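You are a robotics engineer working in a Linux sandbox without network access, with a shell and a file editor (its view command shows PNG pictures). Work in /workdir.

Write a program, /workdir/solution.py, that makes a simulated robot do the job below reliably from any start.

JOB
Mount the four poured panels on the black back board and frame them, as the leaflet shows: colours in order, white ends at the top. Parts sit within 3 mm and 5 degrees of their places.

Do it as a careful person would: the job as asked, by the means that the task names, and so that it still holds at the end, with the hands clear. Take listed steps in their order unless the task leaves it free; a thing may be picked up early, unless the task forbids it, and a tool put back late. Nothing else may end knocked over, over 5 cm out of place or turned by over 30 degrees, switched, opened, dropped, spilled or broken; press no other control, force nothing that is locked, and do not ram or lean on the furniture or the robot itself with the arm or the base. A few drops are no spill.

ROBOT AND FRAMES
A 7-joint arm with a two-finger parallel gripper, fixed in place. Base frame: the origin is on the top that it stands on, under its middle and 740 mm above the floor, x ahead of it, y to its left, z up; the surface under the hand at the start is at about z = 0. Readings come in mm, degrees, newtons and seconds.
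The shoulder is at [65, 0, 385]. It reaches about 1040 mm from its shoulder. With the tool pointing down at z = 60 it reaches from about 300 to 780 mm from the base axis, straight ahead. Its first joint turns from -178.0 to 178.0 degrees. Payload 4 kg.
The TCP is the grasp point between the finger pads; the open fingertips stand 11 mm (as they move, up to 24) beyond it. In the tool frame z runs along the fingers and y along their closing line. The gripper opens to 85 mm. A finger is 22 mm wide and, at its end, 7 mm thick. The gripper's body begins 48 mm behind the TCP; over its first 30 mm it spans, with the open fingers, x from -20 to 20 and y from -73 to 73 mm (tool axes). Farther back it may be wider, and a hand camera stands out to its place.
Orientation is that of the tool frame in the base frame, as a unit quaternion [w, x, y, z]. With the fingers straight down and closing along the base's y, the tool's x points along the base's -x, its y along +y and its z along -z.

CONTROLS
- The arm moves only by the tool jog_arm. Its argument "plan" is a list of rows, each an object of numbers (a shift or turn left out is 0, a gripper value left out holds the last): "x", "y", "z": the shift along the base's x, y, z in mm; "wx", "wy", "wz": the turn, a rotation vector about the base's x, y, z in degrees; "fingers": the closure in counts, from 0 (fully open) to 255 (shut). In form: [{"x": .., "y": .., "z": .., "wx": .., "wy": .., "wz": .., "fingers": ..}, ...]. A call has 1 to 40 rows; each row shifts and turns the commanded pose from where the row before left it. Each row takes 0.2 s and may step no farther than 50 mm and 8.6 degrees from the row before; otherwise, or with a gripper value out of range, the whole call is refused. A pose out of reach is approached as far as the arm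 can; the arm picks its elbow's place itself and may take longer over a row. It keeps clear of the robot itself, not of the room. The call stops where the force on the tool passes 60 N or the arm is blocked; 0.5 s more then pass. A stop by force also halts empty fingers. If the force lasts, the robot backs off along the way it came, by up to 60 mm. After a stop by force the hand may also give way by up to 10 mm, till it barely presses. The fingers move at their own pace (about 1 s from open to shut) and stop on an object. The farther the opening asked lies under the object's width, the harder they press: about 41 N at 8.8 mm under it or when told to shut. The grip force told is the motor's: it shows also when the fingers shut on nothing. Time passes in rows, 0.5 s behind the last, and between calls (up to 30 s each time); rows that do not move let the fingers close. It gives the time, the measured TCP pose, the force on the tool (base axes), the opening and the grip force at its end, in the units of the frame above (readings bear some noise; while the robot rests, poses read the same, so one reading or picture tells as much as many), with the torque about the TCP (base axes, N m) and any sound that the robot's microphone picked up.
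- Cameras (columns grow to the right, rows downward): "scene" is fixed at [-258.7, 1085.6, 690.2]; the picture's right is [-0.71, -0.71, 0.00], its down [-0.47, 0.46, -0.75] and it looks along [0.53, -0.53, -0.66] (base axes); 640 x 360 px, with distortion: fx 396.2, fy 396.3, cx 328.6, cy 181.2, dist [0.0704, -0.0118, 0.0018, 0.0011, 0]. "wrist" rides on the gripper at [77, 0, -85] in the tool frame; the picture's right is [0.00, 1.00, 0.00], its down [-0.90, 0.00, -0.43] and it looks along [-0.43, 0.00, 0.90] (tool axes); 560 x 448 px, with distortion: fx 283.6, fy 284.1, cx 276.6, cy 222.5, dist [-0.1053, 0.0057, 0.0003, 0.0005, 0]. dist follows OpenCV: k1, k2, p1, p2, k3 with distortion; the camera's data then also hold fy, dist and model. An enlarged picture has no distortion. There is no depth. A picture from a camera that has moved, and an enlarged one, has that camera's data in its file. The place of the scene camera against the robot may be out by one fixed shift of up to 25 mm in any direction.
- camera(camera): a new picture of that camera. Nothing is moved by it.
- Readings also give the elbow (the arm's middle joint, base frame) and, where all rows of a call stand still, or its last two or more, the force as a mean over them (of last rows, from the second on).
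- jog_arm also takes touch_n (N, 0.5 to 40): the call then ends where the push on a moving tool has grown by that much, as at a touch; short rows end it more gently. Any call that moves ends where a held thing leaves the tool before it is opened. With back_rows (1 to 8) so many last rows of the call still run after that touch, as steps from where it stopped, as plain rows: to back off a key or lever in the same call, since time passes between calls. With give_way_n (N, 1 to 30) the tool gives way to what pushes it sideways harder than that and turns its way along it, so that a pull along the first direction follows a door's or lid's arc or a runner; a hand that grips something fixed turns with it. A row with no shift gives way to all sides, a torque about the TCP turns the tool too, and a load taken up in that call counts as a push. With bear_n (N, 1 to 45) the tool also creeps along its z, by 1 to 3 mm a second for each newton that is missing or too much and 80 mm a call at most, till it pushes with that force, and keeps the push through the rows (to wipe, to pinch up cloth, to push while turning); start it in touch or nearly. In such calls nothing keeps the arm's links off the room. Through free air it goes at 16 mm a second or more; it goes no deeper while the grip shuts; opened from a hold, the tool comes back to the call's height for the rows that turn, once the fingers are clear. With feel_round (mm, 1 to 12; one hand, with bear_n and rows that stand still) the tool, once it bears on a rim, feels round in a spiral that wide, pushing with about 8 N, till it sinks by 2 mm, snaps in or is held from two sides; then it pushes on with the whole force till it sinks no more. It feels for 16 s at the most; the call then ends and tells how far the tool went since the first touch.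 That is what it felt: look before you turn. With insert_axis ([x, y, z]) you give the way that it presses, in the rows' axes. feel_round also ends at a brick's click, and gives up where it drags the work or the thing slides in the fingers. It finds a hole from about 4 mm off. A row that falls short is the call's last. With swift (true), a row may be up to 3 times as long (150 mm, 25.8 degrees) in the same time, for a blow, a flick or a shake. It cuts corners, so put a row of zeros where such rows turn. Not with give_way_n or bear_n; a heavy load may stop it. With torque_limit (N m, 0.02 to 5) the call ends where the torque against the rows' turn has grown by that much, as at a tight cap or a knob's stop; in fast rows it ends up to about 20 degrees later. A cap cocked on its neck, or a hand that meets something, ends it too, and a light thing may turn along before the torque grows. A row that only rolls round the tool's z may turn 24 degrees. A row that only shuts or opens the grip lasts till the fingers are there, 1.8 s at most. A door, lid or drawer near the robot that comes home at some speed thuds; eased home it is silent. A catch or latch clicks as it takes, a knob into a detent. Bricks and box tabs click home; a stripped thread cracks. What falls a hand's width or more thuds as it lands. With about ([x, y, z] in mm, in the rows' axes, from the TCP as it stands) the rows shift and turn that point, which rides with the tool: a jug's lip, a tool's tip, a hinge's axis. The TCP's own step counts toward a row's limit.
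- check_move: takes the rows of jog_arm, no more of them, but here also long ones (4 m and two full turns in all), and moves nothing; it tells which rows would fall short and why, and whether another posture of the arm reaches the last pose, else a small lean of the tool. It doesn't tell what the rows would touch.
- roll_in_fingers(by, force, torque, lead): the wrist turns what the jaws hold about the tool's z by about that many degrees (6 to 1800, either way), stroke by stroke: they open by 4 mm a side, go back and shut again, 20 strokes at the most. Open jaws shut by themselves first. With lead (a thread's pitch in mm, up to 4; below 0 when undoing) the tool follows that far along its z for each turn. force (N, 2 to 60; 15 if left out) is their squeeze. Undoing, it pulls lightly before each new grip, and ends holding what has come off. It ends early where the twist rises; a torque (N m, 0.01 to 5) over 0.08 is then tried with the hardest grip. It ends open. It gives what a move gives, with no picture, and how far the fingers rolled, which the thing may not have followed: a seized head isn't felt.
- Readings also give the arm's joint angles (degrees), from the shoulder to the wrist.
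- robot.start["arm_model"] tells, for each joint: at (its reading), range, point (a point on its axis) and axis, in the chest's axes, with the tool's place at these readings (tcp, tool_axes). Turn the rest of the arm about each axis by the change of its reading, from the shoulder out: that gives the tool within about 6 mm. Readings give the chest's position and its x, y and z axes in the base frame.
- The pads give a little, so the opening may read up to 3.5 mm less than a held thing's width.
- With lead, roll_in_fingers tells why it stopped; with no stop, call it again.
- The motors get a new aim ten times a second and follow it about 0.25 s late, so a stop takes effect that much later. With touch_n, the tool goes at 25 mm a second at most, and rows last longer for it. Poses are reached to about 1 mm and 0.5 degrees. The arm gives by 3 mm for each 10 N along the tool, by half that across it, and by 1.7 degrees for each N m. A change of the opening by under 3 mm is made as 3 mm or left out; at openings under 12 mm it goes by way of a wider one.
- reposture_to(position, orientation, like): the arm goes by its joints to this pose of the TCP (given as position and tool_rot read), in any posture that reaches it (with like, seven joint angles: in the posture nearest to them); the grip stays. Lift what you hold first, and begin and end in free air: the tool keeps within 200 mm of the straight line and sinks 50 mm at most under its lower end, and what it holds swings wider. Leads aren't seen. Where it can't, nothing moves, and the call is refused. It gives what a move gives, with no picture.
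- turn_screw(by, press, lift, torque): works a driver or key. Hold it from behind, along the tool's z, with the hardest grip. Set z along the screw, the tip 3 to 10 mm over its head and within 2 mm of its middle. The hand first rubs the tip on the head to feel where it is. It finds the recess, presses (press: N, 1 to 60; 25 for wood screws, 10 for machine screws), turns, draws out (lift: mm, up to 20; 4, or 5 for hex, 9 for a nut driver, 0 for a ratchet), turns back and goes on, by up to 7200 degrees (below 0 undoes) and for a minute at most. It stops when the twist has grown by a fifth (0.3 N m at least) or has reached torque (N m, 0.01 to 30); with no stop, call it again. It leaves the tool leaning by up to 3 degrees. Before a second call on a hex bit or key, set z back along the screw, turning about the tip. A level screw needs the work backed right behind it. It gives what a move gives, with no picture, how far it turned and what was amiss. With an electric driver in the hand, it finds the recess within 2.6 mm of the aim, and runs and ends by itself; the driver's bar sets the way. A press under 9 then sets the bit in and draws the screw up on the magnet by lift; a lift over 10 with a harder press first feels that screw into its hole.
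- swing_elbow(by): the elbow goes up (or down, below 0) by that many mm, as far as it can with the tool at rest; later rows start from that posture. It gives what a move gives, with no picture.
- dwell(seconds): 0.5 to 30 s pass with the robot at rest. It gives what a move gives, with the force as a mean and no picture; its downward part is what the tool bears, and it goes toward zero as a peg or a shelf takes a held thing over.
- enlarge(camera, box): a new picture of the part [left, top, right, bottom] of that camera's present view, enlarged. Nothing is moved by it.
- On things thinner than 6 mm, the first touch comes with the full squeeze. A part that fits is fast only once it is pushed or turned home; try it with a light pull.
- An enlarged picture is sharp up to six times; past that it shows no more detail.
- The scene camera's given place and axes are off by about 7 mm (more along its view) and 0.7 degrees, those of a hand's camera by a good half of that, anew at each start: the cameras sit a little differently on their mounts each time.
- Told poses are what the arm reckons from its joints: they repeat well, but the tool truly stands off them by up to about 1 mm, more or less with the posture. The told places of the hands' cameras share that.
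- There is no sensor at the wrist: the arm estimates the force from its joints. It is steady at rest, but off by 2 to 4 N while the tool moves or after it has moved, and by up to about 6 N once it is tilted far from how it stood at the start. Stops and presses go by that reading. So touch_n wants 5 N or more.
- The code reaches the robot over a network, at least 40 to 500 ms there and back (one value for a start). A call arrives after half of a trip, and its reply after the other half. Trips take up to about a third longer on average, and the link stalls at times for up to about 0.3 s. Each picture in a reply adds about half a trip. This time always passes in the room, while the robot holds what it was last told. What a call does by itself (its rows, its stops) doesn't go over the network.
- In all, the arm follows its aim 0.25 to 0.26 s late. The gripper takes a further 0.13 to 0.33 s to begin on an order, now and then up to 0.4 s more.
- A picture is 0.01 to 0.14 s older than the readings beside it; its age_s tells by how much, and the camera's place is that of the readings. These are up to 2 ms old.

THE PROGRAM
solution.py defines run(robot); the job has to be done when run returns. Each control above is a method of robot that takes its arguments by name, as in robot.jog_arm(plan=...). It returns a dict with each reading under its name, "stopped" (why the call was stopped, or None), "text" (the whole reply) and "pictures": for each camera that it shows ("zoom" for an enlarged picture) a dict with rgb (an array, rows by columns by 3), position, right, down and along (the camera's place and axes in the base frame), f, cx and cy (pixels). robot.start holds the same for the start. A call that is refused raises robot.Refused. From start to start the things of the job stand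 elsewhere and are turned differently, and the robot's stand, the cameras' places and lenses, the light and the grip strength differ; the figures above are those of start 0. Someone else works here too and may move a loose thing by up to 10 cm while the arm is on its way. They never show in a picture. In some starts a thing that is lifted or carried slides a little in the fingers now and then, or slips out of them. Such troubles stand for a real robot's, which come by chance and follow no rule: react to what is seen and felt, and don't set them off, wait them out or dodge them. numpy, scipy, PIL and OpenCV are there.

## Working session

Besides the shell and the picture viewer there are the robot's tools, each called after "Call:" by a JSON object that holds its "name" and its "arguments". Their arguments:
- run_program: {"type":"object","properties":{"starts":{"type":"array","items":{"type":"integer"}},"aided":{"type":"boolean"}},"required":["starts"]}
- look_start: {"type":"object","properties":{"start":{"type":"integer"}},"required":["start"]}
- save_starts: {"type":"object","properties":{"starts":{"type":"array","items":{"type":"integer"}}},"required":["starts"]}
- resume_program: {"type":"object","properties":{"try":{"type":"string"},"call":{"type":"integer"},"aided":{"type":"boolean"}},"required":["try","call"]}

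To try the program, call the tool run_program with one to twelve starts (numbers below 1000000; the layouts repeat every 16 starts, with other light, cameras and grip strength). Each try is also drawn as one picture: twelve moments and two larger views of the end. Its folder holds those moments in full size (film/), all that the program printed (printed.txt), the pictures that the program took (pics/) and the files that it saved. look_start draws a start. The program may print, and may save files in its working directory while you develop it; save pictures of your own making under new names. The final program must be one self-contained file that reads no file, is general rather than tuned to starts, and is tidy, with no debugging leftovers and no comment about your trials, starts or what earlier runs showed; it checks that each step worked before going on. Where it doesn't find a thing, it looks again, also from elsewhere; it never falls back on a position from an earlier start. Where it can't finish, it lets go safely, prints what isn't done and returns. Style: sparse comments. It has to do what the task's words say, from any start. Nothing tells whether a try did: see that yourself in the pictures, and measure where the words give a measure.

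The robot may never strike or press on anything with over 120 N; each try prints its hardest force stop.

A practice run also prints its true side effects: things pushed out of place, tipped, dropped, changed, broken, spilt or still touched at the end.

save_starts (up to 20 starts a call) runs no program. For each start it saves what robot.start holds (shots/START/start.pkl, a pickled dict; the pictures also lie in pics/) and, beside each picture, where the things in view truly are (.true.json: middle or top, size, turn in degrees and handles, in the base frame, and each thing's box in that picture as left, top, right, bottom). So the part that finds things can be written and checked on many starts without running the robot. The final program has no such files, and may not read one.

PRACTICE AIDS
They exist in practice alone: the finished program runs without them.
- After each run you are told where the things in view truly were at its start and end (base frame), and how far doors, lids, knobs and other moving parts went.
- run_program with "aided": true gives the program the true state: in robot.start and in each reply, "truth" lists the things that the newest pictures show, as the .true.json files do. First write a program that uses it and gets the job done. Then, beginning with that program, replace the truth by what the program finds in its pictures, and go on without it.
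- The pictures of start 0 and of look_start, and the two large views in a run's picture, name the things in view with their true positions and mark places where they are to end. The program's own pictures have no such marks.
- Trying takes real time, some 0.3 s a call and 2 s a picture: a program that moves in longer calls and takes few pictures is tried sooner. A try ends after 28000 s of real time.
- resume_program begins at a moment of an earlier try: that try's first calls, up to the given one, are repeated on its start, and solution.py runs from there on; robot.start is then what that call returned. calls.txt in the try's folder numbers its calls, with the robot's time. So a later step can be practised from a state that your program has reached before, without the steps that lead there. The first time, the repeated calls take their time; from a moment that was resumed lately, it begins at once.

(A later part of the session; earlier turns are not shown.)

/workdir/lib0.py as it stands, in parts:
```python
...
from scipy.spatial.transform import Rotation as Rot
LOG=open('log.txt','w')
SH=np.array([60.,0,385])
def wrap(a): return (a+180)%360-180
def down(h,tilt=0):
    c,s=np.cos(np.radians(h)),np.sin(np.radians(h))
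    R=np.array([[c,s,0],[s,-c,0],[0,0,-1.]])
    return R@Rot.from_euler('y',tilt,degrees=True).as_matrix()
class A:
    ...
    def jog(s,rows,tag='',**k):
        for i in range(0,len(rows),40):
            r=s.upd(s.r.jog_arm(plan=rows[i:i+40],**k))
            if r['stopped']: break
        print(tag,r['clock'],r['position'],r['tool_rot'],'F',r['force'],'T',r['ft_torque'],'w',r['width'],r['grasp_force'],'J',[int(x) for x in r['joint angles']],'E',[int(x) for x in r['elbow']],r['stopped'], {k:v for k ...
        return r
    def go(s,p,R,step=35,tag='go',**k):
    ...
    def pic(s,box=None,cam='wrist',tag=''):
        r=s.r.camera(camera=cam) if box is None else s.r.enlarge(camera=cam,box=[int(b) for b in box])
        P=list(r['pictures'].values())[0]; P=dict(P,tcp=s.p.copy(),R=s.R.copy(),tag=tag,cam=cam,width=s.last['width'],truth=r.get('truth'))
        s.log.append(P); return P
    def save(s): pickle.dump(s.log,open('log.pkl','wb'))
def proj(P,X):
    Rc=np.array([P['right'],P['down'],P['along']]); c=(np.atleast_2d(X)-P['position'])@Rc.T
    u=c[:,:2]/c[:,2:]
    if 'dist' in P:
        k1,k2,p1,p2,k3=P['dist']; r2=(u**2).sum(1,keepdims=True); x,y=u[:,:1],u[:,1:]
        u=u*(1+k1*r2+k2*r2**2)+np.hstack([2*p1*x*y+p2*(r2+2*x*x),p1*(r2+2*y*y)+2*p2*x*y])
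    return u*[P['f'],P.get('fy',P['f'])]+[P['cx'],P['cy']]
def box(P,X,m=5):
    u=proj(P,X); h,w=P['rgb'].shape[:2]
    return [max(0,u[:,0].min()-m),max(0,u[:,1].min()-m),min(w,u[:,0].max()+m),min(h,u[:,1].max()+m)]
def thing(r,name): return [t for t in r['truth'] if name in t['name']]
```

```bash
cd /workdir; d=$(ls -d runs/*|tail -1); grep -v " F \[" $d/log.txt | cut -c1-150
```

```text
start [502.7 278.8  99.9] [580.2 270.4 184.1] -95.99 -5.96 [ 0.59 -0.22  0.12]
{} [503.8 278.  100.4] [580.9 269.1 184.5] -95.81 -5.84 [ 0.17 -0.87  0.02]
{} [503.8 278.1 100.4] [580.8 269.2 184.5] -95.81 -5.84 [ 0.07 -0.87  0.02]
{'x': 0.3} [503.8 278.1 100.4] [580.8 269.2 184.5] -95.81 -5.84 [ 0.07 -0.87  0.02]
{'x': 0.3} [503.8 278.1 100.4] [580.8 269.2 184.5] -95.81 -5.84 [ 0.07 -0.87  0.02]
{'x': 0.3} [504.9 277.7 100.2] [581.8 269.2 184.3] -95.83 -5.84 [-0.03 -0.47  0.02]
{'y': 0.5} [504.9 278.9 100.1] [582.2 270.4 184.2] -95.8 -5.84 [ 0.37 -0.47  0.02]
{'y': 0.5} [504.9 278.8 100.1] [582.2 270.2 184.2] -95.81 -5.84 [ 0.37 -0.57  0.02]
{'x': -1.0} [503.5 279.  100.1] [580.9 270.4 184.3] -95.81 -5.84 [ 0.47 -0.57  0.12]
{'y': -1.0} [503.5 278.1 100.1] [580.9 269.4 184.2] -95.81 -5.84 [ 0.47 -0.67  0.02]
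{'wz': 0.2} [503.5 278.2 100.2] [580.9 269.5 184.3] -95.8 -5.84 [ 0.47 -0.67  0.02]
{'wz': 0.2} [503.4 278.2 100. ] [580.8 270.1 183.9] -95.29 -5.16 [ 0.38 -0.99 -0.18]
{'wz': -0.4} [503.5 278.3 100.2] [580.7 269.6 183.9] -95.83 -5.84 [ 0.27 -0.67 -0.38]
{'z': -10.0} [503.9 277.8  89.9] [580.8 269.3 173.7] -95.81 -5.84 [-0.03 -0.47 -0.28]
{'z': -10.0} [503.6 278.   79.4] [580.9 269.7 163.5] -95.83 -5.84 [ 0.36 -0.44  0.01]
{'z': -10.0} [503.5 277.7  69.8] [580.9 269.1 153.9] -95.84 -5.84 [ 0.47 -0.57  0.02]
{'z': 30.0} [503.1 277.6 100.2] [580.4 269.1 184.3] -95.79 -5.84 [ 0.54 -0.48 -0.14]
{'fingers': 100} [503.3 277.9 100.1] [580.5 269.2 184.2] -95.81 -5.84 [ 0.27 -0.67  0.02]
{'fingers': 130} [503.3 277.8 100. ] [580.5 269.2 184.1] -95.81 -5.84 [ 0.27 -0.57  0.02]
{} [503.3 277.9 100.1] [580.5 269.2 184.1] -95.81 -5.84 [ 0.27 -0.67 -0.08]
touch20 [503.6 278.2  79.6] [580.7 269.5 163.6] -95.82 -5.84 [ 0.17 -0.67 -0.08]
touch20 [503.9 277.6  59.3] [581.1 269.3 143.3] -95.8 -5.84 [ 0.27 -0.27 -0.08]
up [503.  278.6  99.6] [580.  269.8 184. ] -95.81 -5.84 [ 0.25 -0.61  0.17]
```

```bash
cd /workdir
cat > e5.py <<'E'
def run(robot):
    a=A(robot); T={}
    for r in (robot.start,robot.camera(camera='scene')):
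        for t in r['truth']:
            if 'centre' in t: T[(t['name'],tuple(t['centre']))]=t
    azi=lambda p:np.degrees(np.arctan2(p[1],p[0]-60))
    def view(c,dist,h,side=0,tag=''):
        c=np.array(c,float)
        for t in (0,10,20,30,40):
            R=down(h,t); p=c-R@[-.17,0,.985]*dist-R@[77,side,-85]
            if np.linalg.norm(p-R[:,2]*309.5-SH)<695: break
        else:
            return view(c,dist,azi(c),side,tag)
        a.go(p,R); a.jog([{}]); return a.pic(tag=tag)
    b=[t for t in T.values() if 'black' in t['name']][0]; c=np.array(b['centre'])
    S=a.pic(cam='scene',tag='scene')
    cor=np.array([[sx*135,sy*95,0] for sx in(-1,1) for sy in(-1,1)])@Rot.from_euler('z',b['yaw'],degrees=True).as_matrix().T+c
    a.go([a.p[0],a.p[1],max(a.p[2],300)],a.R)
    r0=np.sign(a.last['joint angles'][6])
    for rel,d in ((100*r0,380),(0,330),(-90*r0,240),(0,220)):
        P=view(c,d,azi(c)+rel,tag='braw'); a.pic(box(P,cor),tag='board')
    P=[t for t in T.values() if 'poured' in t['name']]; Rl=[t for t in T.values() if 'oak' in t['name']]
    for G in (P,Rl):
        m=np.mean([t['centre'] for t in G],0); view(m,400,azi(m),tag='survey')
        a.pic(cam='scene',box=box(S,np.array([t['centre'] for t in G]),40),tag='szoom')
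        for t in G:
            h=t['yaw']+(90 if G is P else 0); h=h if abs(wrap(h-azi(t['centre'])))<90 else h+180
            view(t['centre'],230,h,50,tag='side '+t['name']); view(t['centre'],200,h,0,tag='hover '+t['name'])
    for p in a.log: p['truth']=[t for t in p['truth'] if any(k in t['name'] for k in('poured','oak','board','leaflet'))]
    a.save()
E
cat lib0.py e5.py > solution.py
```

```text
(no output)
```

Call:
{"name": "run_program", "arguments": {"starts": [16,17,18,19,20,22,26,27], "aided": true}}

```text
start 16: the program ran to its end; ended at 69 s after 75 calls; force stops 0; side effects: none; picture: runs/008_start16/film.png
truly, at the start (base frame, mm): black back board middle [287.0, 504.0, 10.0], turned -82.0 degrees; long oak rail middle [664.0, 516.0, 20.0], turned -79.0 degrees; long oak rail middle [558.0, 495.0, 20.0], turned -79.0 degrees; short oak rail middle [611.0, 506.0, 20.0], turned 101.0 degrees; short oak rail middle [482.0, 507.0, 20.0], turned -61.0 degrees; teal poured panel middle [-25.0, 420.0, 17.0], turned 0.0 degrees; purple poured panel middle [89.0, 650.0, 17.0], turned 69.0 degrees; pink poured panel middle [-69.0, 635.0, 17.0], turned 131.0 degrees; gold poured panel middle [54.0, 427.0, 17.0], turned 10.0 degrees; panel board middle [25.0, 500.0, 5.0], turned 180.0 degrees; clean stir stick middle [-211.0, 246.0, 99.0], turned 80.0 degrees; clean stir stick middle [-243.0, 273.0, 99.0], turned -159.0 degrees; stick pot middle [-235.0, 250.0, 65.0], turned -90.0 degrees
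truly, at the end (base frame, mm): black back board middle [287.0, 504.0, 10.0], turned -82.0 degrees; long oak rail middle [664.0, 516.0, 20.0], turned -79.0 degrees; long oak rail middle [558.0, 495.0, 20.0], turned -79.0 degrees; short oak rail middle [611.0, 506.0, 20.0], turned 101.0 degrees; short oak rail middle [482.0, 507.0, 20.0], turned -61.0 degrees; teal poured panel middle [-25.0, 420.0, 17.0], turned 0.0 degrees; purple poured panel middle [89.0, 650.0, 17.0], turned 69.0 degrees; pink poured panel middle [-69.0, 635.0, 17.0], turned 131.0 degrees; gold poured panel middle [54.0, 427.0, 17.0], turned 10.0 degrees; rail board middle [584.0, 500.0, 5.0], turned -169.0 degrees; picture leaflet middle [406.0, 177.0, 133.0], turned 172.0 degrees; purple turntable arm middle [549.0, 565.0, -274.0], turned -90.0 degrees; purple turntable arm middle [603.0, 565.0, -274.0], turned 90.0 degrees; arm board middle [630.0, 480.0, -285.0], turned 180.0 degrees; purple turntable arm middle [657.0, 565.0, -274.0], turned 90.0 degrees
truly, parts that move: gold bottle lid turns from 0 (shut) to 150 (open) degrees: 0 at the start, 0 to 0 on the way, 0 at the end; violet bottle lid turns from 0 (shut) to 150 (open) degrees: 0 at the start, 0 to 0 on the way, 0 at the end

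start 17: the program ran to its end; ended at 73 s after 75 calls; force stops 0; side effects: none; picture: runs/008_start17/film.png
truly, at the start (base frame, mm): black back board middle [305.0, 527.0, 10.0], turned 178.0 degrees; long oak rail middle [680.0, 517.0, 20.0], turned -90.0 degrees; long oak rail middle [551.0, 489.0, 20.0], turned 89.0 degrees; short oak rail middle [625.0, 501.0, 20.0], turned 87.0 degrees; short oak rail middle [501.0, 530.0, 20.0], turned 88.0 degrees; teal poured panel middle [-55.0, 443.0, 17.0], turned 98.0 degrees; purple poured panel middle [88.0, 672.0, 14.0], turned -86.0 degrees; pink poured panel middle [-64.0, 577.0, 17.0], turned -8.0 degrees; gold poured panel middle [79.0, 398.0, 17.0], turned 15.0 degrees; picture leaflet middle [405.0, 185.0, 133.0], turned -178.0 degrees; rail board middle [599.0, 517.0, 5.0], turned 180.0 degrees
truly, at the end (base frame, mm): black back board middle [305.0, 527.0, 10.0], turned 178.0 degrees; long oak rail middle [680.0, 517.0, 20.0], turned -90.0 degrees; long oak rail middle [551.0, 489.0, 20.0], turned 89.0 degrees; short oak rail middle [625.0, 501.0, 20.0], turned 87.0 degrees; short oak rail middle [501.0, 530.0, 20.0], turned 88.0 degrees; teal poured panel middle [-55.0, 443.0, 17.0], turned 98.0 degrees; purple poured panel middle [88.0, 672.0, 14.0], turned -86.0 degrees; pink poured panel middle [-64.0, 577.0, 17.0], turned -8.0 degrees; gold poured panel middle [79.0, 398.0, 17.0], turned 15.0 degrees; rail board middle [599.0, 517.0, 5.0], turned 180.0 degrees; picture leaflet middle [405.0, 185.0, 133.0], turned -178.0 degrees
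truly, parts that move: gold bottle lid turns from 0 (shut) to 150 (open) degrees: 0 at the start, 0 to 0 on the way, 0 at the end; berry bottle lid turns from 0 (shut) to 150 (open) degrees: 0 at the start, 0 to 0 on the way, 0 at the end

start 18: the program ran to its end; ended at 97 s after 75 calls; force stops 0; side effects: none; picture: runs/008_start18/film.png
truly, at the start (base frame, mm): black back board middle [495.0, 123.0, 10.0], turned 134.0 degrees; long oak rail middle [802.0, -83.0, 20.0], turned -136.0 degrees; long oak rail middle [684.0, -48.0, 20.0], turned -135.0 degrees; short oak rail middle [723.0, -86.0, 20.0], turned 45.0 degrees; short oak rail middle [646.0, -10.0, 20.0], turned -135.0 degrees; teal poured panel middle [187.0, 373.0, 17.0], turned 165.0 degrees; purple poured panel middle [455.0, 356.0, 17.0], turned -64.0 degrees; pink poured panel middle [324.0, 477.0, 17.0], turned -32.0 degrees; gold poured panel middle [310.0, 262.0, 17.0], turned 59.0 degrees; panel board middle [300.0, 336.0, 5.0], turned 135.0 degrees; picture leaflet middle [356.0, -171.0, 133.0], turned 139.0 degrees
truly, at the end (base frame, mm): black back board middle [495.0, 123.0, 10.0], turned 134.0 degrees; long oak rail middle [802.0, -83.0, 20.0], turned -136.0 degrees; long oak rail middle [684.0, -48.0, 20.0], turned -135.0 degrees; short oak rail middle [723.0, -86.0, 20.0], turned 45.0 degrees; short oak rail middle [646.0, -10.0, 20.0], turned -135.0 degrees; teal poured panel middle [187.0, 373.0, 17.0], turned 165.0 degrees; purple poured panel middle [455.0, 356.0, 17.0], turned -64.0 degrees; pink poured panel middle [324.0, 477.0, 17.0], turned -32.0 degrees; gold poured panel middle [310.0, 262.0, 17.0], turned 59.0 degrees;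 rail board middle [704.0, -67.0, 5.0], turned 135.0 degrees; picture leaflet middle [356.0, -171.0, 133.0], turned 139.0 degrees; arm board middle [714.0, -106.0, -285.0], turned 135.0 degrees
truly, parts that move: gold bottle lid turns from 0 (shut) to 150 (open) degrees: 0 at the start, 0 to 0 on the way, 0 at the end; berry bottle lid turns from 0 (shut) to 150 (open) degrees: 0 at the start, 0 to 0 on the way, 0 at the end; violet bottle lid turns from 0 (shut) to 150 (open) degrees: 0 at the start, 0 to 0 on the way, 0 at the end

start 19: the program ran to its end; ended at 79 s after 75 calls; force stops 0; side effects: none; picture: runs/008_start19/film.png
truly, at the start (base frame, mm): black back board middle [405.0, 350.0, 10.0], turned 166.0 degrees; long oak rail middle [398.0, -15.0, 20.0], turned 177.0 degrees; long oak rail middle [383.0, 86.0, 20.0], turned 178.0 degrees; short oak rail middle [381.0, 32.0, 20.0], turned -2.0 degrees; short oak rail middle [389.0, 161.0, 20.0], turned 159.0 degrees; teal poured panel middle [320.0, 675.0, 17.0], turned -90.0 degrees; purple poured panel middle [480.0, 575.0, 17.0], turned 90.0 degrees; pink poured panel middle [520.0, 711.0, 17.0], turned 32.0 degrees; gold poured panel middle [320.0, 575.0, 17.0], turned 90.0 degrees; rail board middle [382.0, 59.0, 5.0], turned 88.0 degrees
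truly, at the end (base frame, mm): black back board middle [405.0, 350.0, 10.0], turned 166.0 degrees; long oak rail middle [398.0, -15.0, 20.0], turned 177.0 degrees; long oak rail middle [383.0, 86.0, 20.0], turned 178.0 degrees; short oak rail middle [381.0, 32.0, 20.0], turned -2.0 degrees; short oak rail middle [389.0, 161.0, 20.0], turned 159.0 degrees; teal poured panel middle [320.0, 675.0, 17.0], turned -90.0 degrees; purple poured panel middle [480.0, 575.0, 17.0], turned 90.0 degrees; pink poured panel middle [520.0, 711.0, 17.0], turned 32.0 degrees; gold poured panel middle [320.0, 575.0, 17.0], turned 90.0 degrees; rail board middle [382.0, 59.0, 5.0], turned 88.0 degrees; picture leaflet middle [96.0, 370.0, 133.0], turned 90.0 degrees

start 20: the program ran to its end; ended at 87 s after 75 calls; force stops 0; side effects: none; picture: runs/008_start20/film.png
truly, at the start (base frame, mm): black back board middle [503.0, 280.0, 10.0], turned -95.0 degrees; long oak rail middle [500.0, -76.0, 20.0], turned -180.0 degrees; long oak rail middle [500.0, 32.0, 20.0], turned -180.0 degrees; short oak rail middle [500.0, -22.0, 20.0], turned 0.0 degrees; short oak rail middle [502.0, 94.0, 20.0], turned -4.0 degrees; teal poured panel middle [424.0, 657.0, 17.0], turned -9.0 degrees; purple poured panel middle [574.0, 513.0, 17.0], turned 86.0 degrees; pink poured panel middle [543.0, 612.0, 17.0], turned 61.0 degrees; gold poured panel middle [409.0, 505.0, 17.0], turned -118.0 degrees; rail board middle [500.0, 5.0, 5.0], turned 90.0 degrees
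truly, at the end (base frame, mm): black back board middle [503.0, 280.0, 10.0], turned -95.0 degrees; long oak rail middle [500.0, -76.0, 20.0], turned -180.0 degrees; long oak rail middle [500.0, 32.0, 20.0], turned -180.0 degrees; short oak rail middle [500.0, -22.0, 20.0], turned 0.0 degrees; short oak rail middle [502.0, 94.0, 20.0], turned -4.0 degrees; teal poured panel middle [424.0, 657.0, 17.0], turned -9.0 degrees; purple poured panel middle [574.0, 513.0, 17.0], turned 86.0 degrees; pink poured panel middle [543.0, 612.0, 17.0], turned 61.0 degrees; gold poured panel middle [409.0, 505.0, 17.0], turned -118.0 degrees; rail board middle [500.0, 5.0, 5.0], turned 90.0 degrees; picture leaflet middle [195.0, 328.0, 133.0], turned 97.0 degrees

start 22: the program ran to its end; ended at 67 s after 75 calls; force stops 0; side effects: none; picture: runs/008_start22/film.png
truly, at the start (base frame, mm): black back board middle [492.0, 202.0, 10.0], turned -148.0 degrees; long oak rail middle [805.0, -27.0, 20.0], turned -151.0 degrees; long oak rail middle [671.0, 36.0, 20.0], turned -132.0 degrees; short oak rail middle [711.0, -1.0, 20.0], turned 48.0 degrees; short oak rail middle [631.0, 72.0, 20.0], turned -132.0 degrees; teal poured panel middle [166.0, 391.0, 17.0], turned -14.0 degrees; purple poured panel middle [444.0, 422.0, 17.0], turned -33.0 degrees; pink poured panel middle [312.0, 548.0, 17.0], turned -22.0 degrees; gold poured panel middle [292.0, 317.0, 17.0], turned 141.0 degrees; picture leaflet middle [367.0, -112.0, 133.0], turned 146.0 degrees; rail board middle [691.0, 17.0, 5.0], turned 138.0 degrees
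truly, at the end (base frame, mm): black back board middle [492.0, 202.0, 10.0], turned -148.0 degrees; long oak rail middle [805.0, -27.0, 20.0], turned -151.0 degrees; long oak rail middle [671.0, 36.0, 20.0], turned -132.0 degrees; short oak rail middle [711.0, -1.0, 20.0], turned 48.0 degrees; short oak rail middle [631.0, 72.0, 20.0], turned -132.0 degrees; teal poured panel middle [166.0, 391.0, 17.0], turned -14.0 degrees; purple poured panel middle [444.0, 422.0, 17.0], turned -33.0 degrees; pink poured panel middle [312.0, 548.0, 17.0], turned -22.0 degrees; gold poured panel middle [292.0, 317.0, 17.0], turned 141.0 degrees; rail board middle [691.0, 17.0, 5.0], turned 138.0 degrees; picture leaflet middle [367.0, -112.0, 133.0], turned 146.0 degrees; arm board middle [714.0, -35.0, -285.0], turned 135.0 degrees
truly, parts that move: gold bottle lid turns from 0 (shut) to 150 (open) degrees: 0 at the start, 0 to 0 on the way, 0 at the end

start 26: the program ran to its end; ended at 71 s after 75 calls; force stops 0; side effects: none; picture: runs/008_start26/film.png
truly, at the start (base frame, mm): black back board middle [504.0, 290.0, 10.0], turned 159.0 degrees; long oak rail middle [543.0, -76.0, 20.0], turned -167.0 degrees; long oak rail middle [480.0, 39.0, 20.0], turned -179.0 degrees; short oak rail middle [493.0, -15.0, 20.0], turned 1.0 degrees; short oak rail middle [479.0, 93.0, 20.0], turned -179.0 degrees; teal poured panel middle [420.0, 625.0, 17.0], turned -90.0 degrees; purple poured panel middle [631.0, 506.0, 17.0], turned 3.0 degrees; pink poured panel middle [581.0, 660.0, 17.0], turned 125.0 degrees; gold poured panel middle [420.0, 525.0, 17.0], turned 90.0 degrees; rail board middle [480.0, 12.0, 5.0], turned 91.0 degrees
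truly, at the end (base frame, mm): black back board middle [504.0, 290.0, 10.0], turned 159.0 degrees; long oak rail middle [543.0, -76.0, 20.0], turned -167.0 degrees; long oak rail middle [480.0, 39.0, 20.0], turned -179.0 degrees; short oak rail middle [493.0, -15.0, 20.0], turned 1.0 degrees; short oak rail middle [479.0, 93.0, 20.0], turned -179.0 degrees; teal poured panel middle [420.0, 625.0, 17.0], turned -90.0 degrees; purple poured panel middle [631.0, 506.0, 17.0], turned 3.0 degrees; pink poured panel middle [581.0, 660.0, 17.0], turned 125.0 degrees; gold poured panel middle [420.0, 525.0, 17.0], turned 90.0 degrees; rail board middle [480.0, 12.0, 5.0], turned 91.0 degrees; picture leaflet middle [205.0, 398.0, 133.0], turned 88.0 degrees
truly, parts that move: gold bottle lid turns from 0 (shut) to 150 (open) degrees: 0 at the start, 0 to 0 on the way, 0 at the end

start 27: the program ran to its end; ended at 65 s after 75 calls; force stops 0; side effects: none; picture: runs/008_start27/film.png
truly, at the start (base frame, mm): black back board middle [444.0, 294.0, 10.0], turned 93.0 degrees; long oak rail middle [449.0, -76.0, 20.0], turned 178.0 degrees; long oak rail middle [485.0, 30.0, 20.0], turned -171.0 degrees; short oak rail middle [450.0, -22.0, 20.0], turned -2.0 degrees; short oak rail middle [453.0, 86.0, 20.0], turned 178.0 degrees; teal poured panel middle [361.0, 640.0, 17.0], turned 85.0 degrees; purple poured panel middle [585.0, 513.0, 17.0], turned 178.0 degrees; pink poured panel middle [530.0, 686.0, 17.0], turned -88.0 degrees; gold poured panel middle [376.0, 496.0, 17.0], turned -98.0 degrees; rail board middle [451.0, 5.0, 5.0], turned 88.0 degrees
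truly, at the end (base frame, mm): black back board middle [444.0, 294.0, 10.0], turned 93.0 degrees; long oak rail middle [449.0, -76.0, 20.0], turned 178.0 degrees; long oak rail middle [485.0, 30.0, 20.0], turned -171.0 degrees; short oak rail middle [450.0, -22.0, 20.0], turned -2.0 degrees; short oak rail middle [453.0, 86.0, 20.0], turned 178.0 degrees; teal poured panel middle [361.0, 640.0, 17.0], turned 85.0 degrees; purple poured panel middle [585.0, 513.0, 17.0], turned 178.0 degrees; pink poured panel middle [530.0, 686.0, 17.0], turned -88.0 degrees; gold poured panel middle [376.0, 496.0, 17.0], turned -98.0 degrees; rail board middle [451.0, 5.0, 5.0], turned 88.0 degrees; picture leaflet middle [139.0, 413.0, 133.0], turned 97.0 degrees
truly, parts that move: medium pump slides from 0 (shut) to 18 (open) mm: -0 at the start, -0 to -0 on the way, -0 at the end
```

```bash
cd /workdir; ls runs; grep -E "stopped|reach" runs/0{08,09,1*}_*/log.txt | cut -c1-300 | head
```

```text
002_start1
003_start3
004_start4
005_start4
006_start3
007_start4
008_start16
008_start17
008_start18
008_start19
008_start20
008_start22
008_start26
008_start27grep: runs/009_*/log.txt: No such file or directory
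grep: runs/01*_*/log.txt: No such file or directory
```

```bash
cd /workdir; grep -E "stopped|reach" runs/008_*/log.txt | cut -c1-330 | head -5; python3 -c "
import pickle,cv2,numpy as np,glob
rows=[]
for f in sorted(glob.glob('runs/008_*/log.pkl')):
    L=pickle.load(open(f,'rb'))
    S=[P for P in L if P['tag']=='survey']; G=[P for P in L if P['tag'].startswith('hover gold')]
    im=S[1]['rgb'][:300,80:480]; l=np.log(cv2.GaussianBlur(im.astype(np.float32),(0,0),1)+8)
    rg=np.clip((l[...,0]-l[...,1])*400+40,0,255).astype(np.uint8)
    rows.append(np.hstack([cv2.resize(x,(240,180),interpolation=cv2.INTER_AREA) for x in [S[0]['rgb'][:300,80:480],G[0]['rgb'][:300,80:480],im,np.dstack([rg]*3)]]))
cv2.imwrite('t1.png',np.hstack([np.vstack(rows[:4]),np.vstack(rows[4:])])[...,::-1])
"
```

```text
(no output)
```

View /workdir/t1.png

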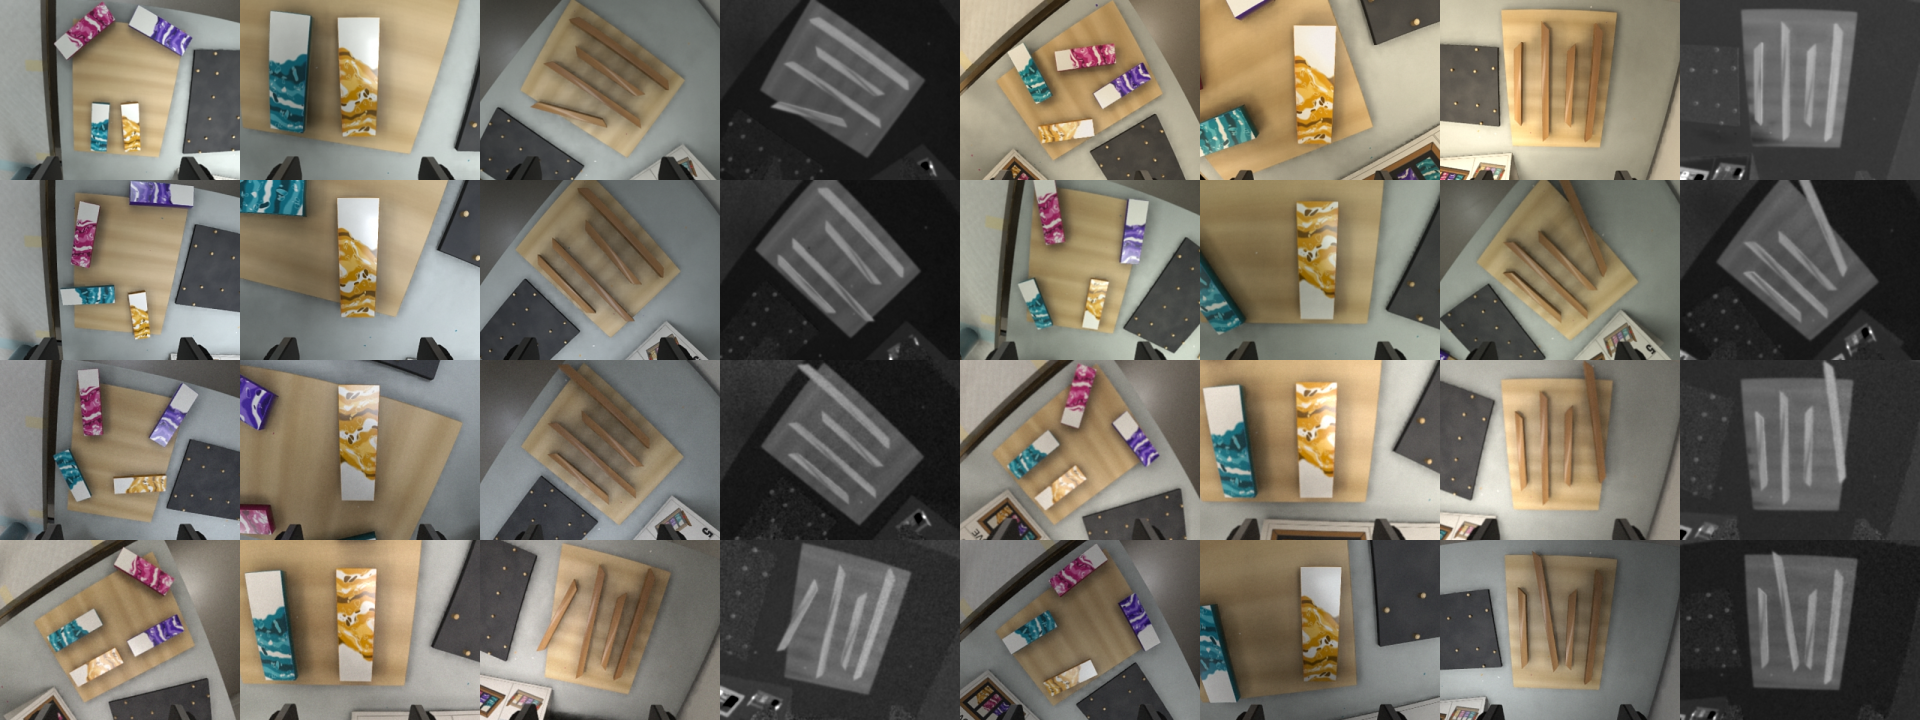

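```bash
cd /workdir; cat > st.py <<'E'
import pickle,cv2,numpy as np,glob,json
exec(open('lib0.py').read().replace("LOG=open('log.txt','w')",""))
np.set_printoptions(precision=2,suppress=True,linewidth=170)
def samp(P,t,xs,ys,z):
    X=np.array([[x,y,0] for x in xs for y in ys],float)@Rot.from_euler('z',t['yaw'],degrees=True).as_matrix().T+[t['centre'][0],t['centre'][1],z]
    u=proj(P,X).astype(np.float32); l=np.log(cv2.GaussianBlur(P['rgb'].astype(np.float32),(0,0),.8)+8)
    v=cv2.remap(l,u[None,:,0],u[None,:,1],cv2.INTER_LINEAR)[0]; return np.c_[v[:,0]-v[:,1],v[:,1]-v[:,2],v[:,1]]
ls=np.linspace
for f in sorted(glob.glob('runs/008_*/log.pkl')):
    L=pickle.load(open(f,'rb')); print(f)
    for P in [p for p in L if p['tag']=='braw'][1:3]+[L[0]]:
        b=thing(P,'black')[0]
        print('  board',np.median(samp(P,b,ls(-120,120,20),ls(-80,80,10),12),0),'table',np.median(np.r_[samp(P,b,ls(-120,120,20),[-112,112],0),samp(P,b,[-150,150],ls(-80,80,20),0)],0),end='')
    print()
    out=[]
    for P in [p for p in L if p['tag'].startswith('hover')]:
        t=min(thing(P,P['tag'][6:]),key=lambda t:np.linalg.norm(proj(P,np.array(t['centre']))-[280,140]))
        if 'pour' in t['name']:
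            c=samp(P,t,ls(-15,15,8),ls(-58,10,20),25); s=np.linalg.norm(c[:,:2],axis=1)
            print('  ',t['name'][:4],np.median(c,0),c[s>np.percentile(s,70)].mean(0),'sd',c.std(0),'white',np.median(samp(P,t,ls(-15,15,8),ls(40,58,8),25),0))
        else: out+=[np.median(samp(P,t,ls(-70,70,30),[-2,0,2],31),0)[:2],np.median(samp(P,t,ls(-70,70,30),[-27,27],9),0)[:2]]
    print('   rail/tray',*out)
E
python3 st.py
```

```text
runs/008_start16/log.pkl
  board [-0.02 -0.02  4.35] table [-0.04  0.02  5.24]  board [-0.02 -0.02  4.31] table [-0.04  0.02  5.15]  board [-0.02 -0.04  4.4 ] table [-0.04 -0.01  5.12]
   teal [-0.79 -0.09  4.69] [-1.45 -0.13  4.52] sd [0.49 0.05 0.28] white [-0.02  0.02  5.36]
   purp [ 0.04 -0.27  4.88] [ 0.28 -0.81  4.11] sd [0.16 0.35 0.54] white [-0.02  0.02  5.17]
   pink [ 0.77 -0.46  4.32] [ 1.19 -0.77  3.85] sd [0.39 0.26 0.5 ] white [-0.02  0.02  5.28]
   gold [0.21 0.7  4.94] [0.31 1.38 4.73] sd [0.11 0.55 0.25] white [-0.02  0.02  5.44]
   rail/tray [0.24 0.32] [0.11 0.23] [0.26 0.32] [0.11 0.23] [0.25 0.38] [0.1  0.24] [0.25 0.38] [0.11 0.24]
runs/008_start17/log.pkl
  board [-0.03 -0.05  4.14] table [-0.05 -0.02  5.02]  board [-0.03 -0.05  4.17] table [-0.05 -0.01  4.71]  board [-0.04 -0.    4.43] table [-0.06  0.04  5.24]
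   teal [-0.33 -0.09  4.92] [-1.3  -0.13  4.26] sd [0.55 0.04 0.43] white [-0.02  0.01  5.04]
   purp [ 0.21 -0.72  4.23] [ 0.41 -1.12  3.7 ] sd [0.15 0.36 0.5 ] white [-0.02 -0.    5.28]
   pink [ 0.67 -0.42  4.39] [ 1.13 -0.75  3.76] sd [0.4  0.27 0.54] white [-0.02  0.01  5.27]
   gold [0.21 0.68 4.92] [0.31 1.4  4.73] sd [0.1  0.56 0.25] white [-0.02 -0.01  5.44]
   rail/tray [0.23 0.26] [0.11 0.22] [0.23 0.26] [0.1  0.19] [0.25 0.34] [0.1 0.2] [0.24 0.33] [0.03 0.08]
runs/008_start18/log.pkl
  board [-0.02 -0.07  4.06] table [-0.04 -0.03  4.98]  board [-0.02 -0.07  4.08] table [-0.04 -0.02  4.87]  board [-0.02 -0.06  4.13] table [-0.03 -0.03  4.22]
   teal [-0.73 -0.13  4.7 ] [-1.33 -0.17  4.44] sd [0.44 0.05 0.33] white [-0.01 -0.    5.24]
   purp [ 0.25 -0.73  4.17] [ 0.45 -1.19  3.59] sd [0.16 0.38 0.54] white [-0.01 -0.    5.25]
   pink [ 0.69 -0.45  4.33] [ 1.22 -0.82  3.69] sd [0.41 0.28 0.54] white [-0.    0.    5.25]
   gold [0.14 0.23 5.1 ] [0.26 0.91 4.89] sd [0.1  0.4  0.23] white [-0.    0.    5.09]
   rail/tray [0.26 0.29] [0.11 0.2 ] [0.25 0.27] [0.11 0.17] [0.25 0.3 ] [0.11 0.18] [0.26 0.33] [0.11 0.19]
runs/008_start19/log.pkl
  board [ 0.03 -0.01  4.26] table [0.01 0.03 5.19]  board [ 0.03 -0.    4.23] table [0.01 0.03 5.15]  board [ 0.02 -0.01  4.36] table [0.   0.03 5.19]
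   teal [-0.48 -0.07  4.93] [-0.9  -0.1   4.77] sd [0.33 0.04 0.26] white [0.03 0.05 5.36]
   purp [ 0.26 -0.62  4.35] [ 0.51 -1.13  3.67] sd [0.18 0.42 0.55] white [0.04 0.05 5.21]
   pink [ 0.7  -0.38  4.48] [ 1.2  -0.7   3.77] sd [0.42 0.3  0.53] white [0.03 0.06 5.32]
   gold [0.22 0.4  5.19] [0.3  0.94 5.03] sd [0.1  0.37 0.22] white [0.04 0.05 5.22]
   rail/tray [0.31 0.38] [0.16 0.24] [0.32 0.38] [0.16 0.24] [0.31 0.38] [0.16 0.22] [0.3  0.38] [0.16 0.24]
runs/008_start20/log.pkl
  board [0.06 0.1  4.27] table [0.04 0.13 5.11]  board [0.06 0.1  4.27] table [0.03 0.13 4.97]  board [0.02 0.06 4.64] table [-0.    0.09  5.47]
   teal [-0.56  0.02  4.88] [-1.23 -0.01  4.75] sd [0.48 0.04 0.29] white [0.06 0.13 5.43]
   purp [ 0.3  -0.49  4.6 ] [ 0.49 -0.96  3.95] sd [0.15 0.36 0.51] white [0.06 0.14 5.32]
   pink [ 0.76 -0.28  4.47] [ 1.19 -0.57  3.93] sd [0.38 0.24 0.5 ] white [0.07 0.14 5.35]
   gold [0.3  0.98 5.1 ] [0.37 1.59 4.95] sd [0.1  0.51 0.22] white [0.03 0.03 5.51]
   rail/tray [0.35 0.5 ] [0.19 0.36] [0.34 0.5 ] [0.19 0.36] [0.32 0.5 ] [0.19 0.36] [0.31 0.5 ] [0.19 0.36]
runs/008_start22/log.pkl
  board [-0.02  0.04  4.24] table [-0.04  0.07  5.11]  board [-0.02  0.04  4.11] table [-0.04  0.07  5.05]  board [0.02 0.04 4.34] table [-0.    0.07  5.14]
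   teal [-0.72 -0.04  4.68] [-1.3  -0.07  4.56] sd [0.48 0.04 0.26] white [-0.01  0.07  5.23]
   purp [ 0.16 -0.51  4.41] [ 0.44 -1.04  3.68] sd [0.19 0.4  0.56] white [-0.01  0.07  5.16]
   pink [ 0.63 -0.33  4.43] [ 1.13 -0.67  3.8 ] sd [0.4  0.27 0.54] white [-0.01  0.07  5.25]
   gold [0.17 0.5  5.04] [0.27 1.15 4.81] sd [0.09 0.45 0.23] white [-0.01  0.08  5.16]
   rail/tray [0.26 0.39] [0.09 0.27] [0.26 0.41] [0.12 0.28] [0.26 0.42] [0.12 0.29] [0.25 0.43] [0.11 0.29]
runs/008_start26/log.pkl
  board [0.03 0.02 4.32] table [0.01 0.05 5.23]  board [0.03 0.02 4.16] table [0.01 0.05 5.07]  board [ 0.   -0.    4.34] table [-0.02  0.03  5.1 ]
   teal [-0.49 -0.05  4.92] [-0.96 -0.08  4.74] sd [0.34 0.04 0.28] white [0.04 0.06 5.38]
   purp [ 0.23 -0.56  4.59] [ 0.36 -0.87  4.06] sd [0.12 0.31 0.48] white [0.04 0.05 5.43]
   pink [ 0.74 -0.4   4.26] [ 1.23 -0.73  3.77] sd [0.4  0.26 0.52] white [0.04 0.06 5.21]
   gold [0.2  0.43 5.27] [0.3  1.03 5.08] sd [0.11 0.45 0.21] white [0.04 0.06 5.27]
   rail/tray [0.31 0.4 ] [0.14 0.26] [0.31 0.41] [0.16 0.26] [0.31 0.4 ] [0.16 0.28] [0.3  0.41] [0.16 0.27]
runs/008_start27/log.pkl
  board [-0.01 -0.03  4.08] table [-0.03  0.01  4.93]  board [-0.01 -0.03  4.09] table [-0.03  0.01  4.98]  board [ 0.03 -0.02  4.48] table [0.01 0.01 5.12]
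   teal [-0.56 -0.1   4.83] [-0.87 -0.15  4.73] sd [0.27 0.05 0.28] white [0.   0.01 5.24]
   purp [ 0.25 -0.7   4.18] [ 0.43 -1.12  3.71] sd [0.15 0.37 0.54] white [0.   0.01 5.05]
   pink [ 0.77 -0.47  4.03] [ 1.26 -0.82  3.48] sd [0.42 0.28 0.54] white [0.01 0.01 5.1 ]
   gold [0.24 0.74 4.66] [0.34 1.63 4.42] sd [0.11 0.61 0.28] white [-0.    0.01  5.27]
   rail/tray [0.27 0.31] [0.12 0.23] [0.27 0.31] [0.12 0.21] [0.25 0.31] [0.12 0.22] [0.27 0.37] [0.12 0.22]
```

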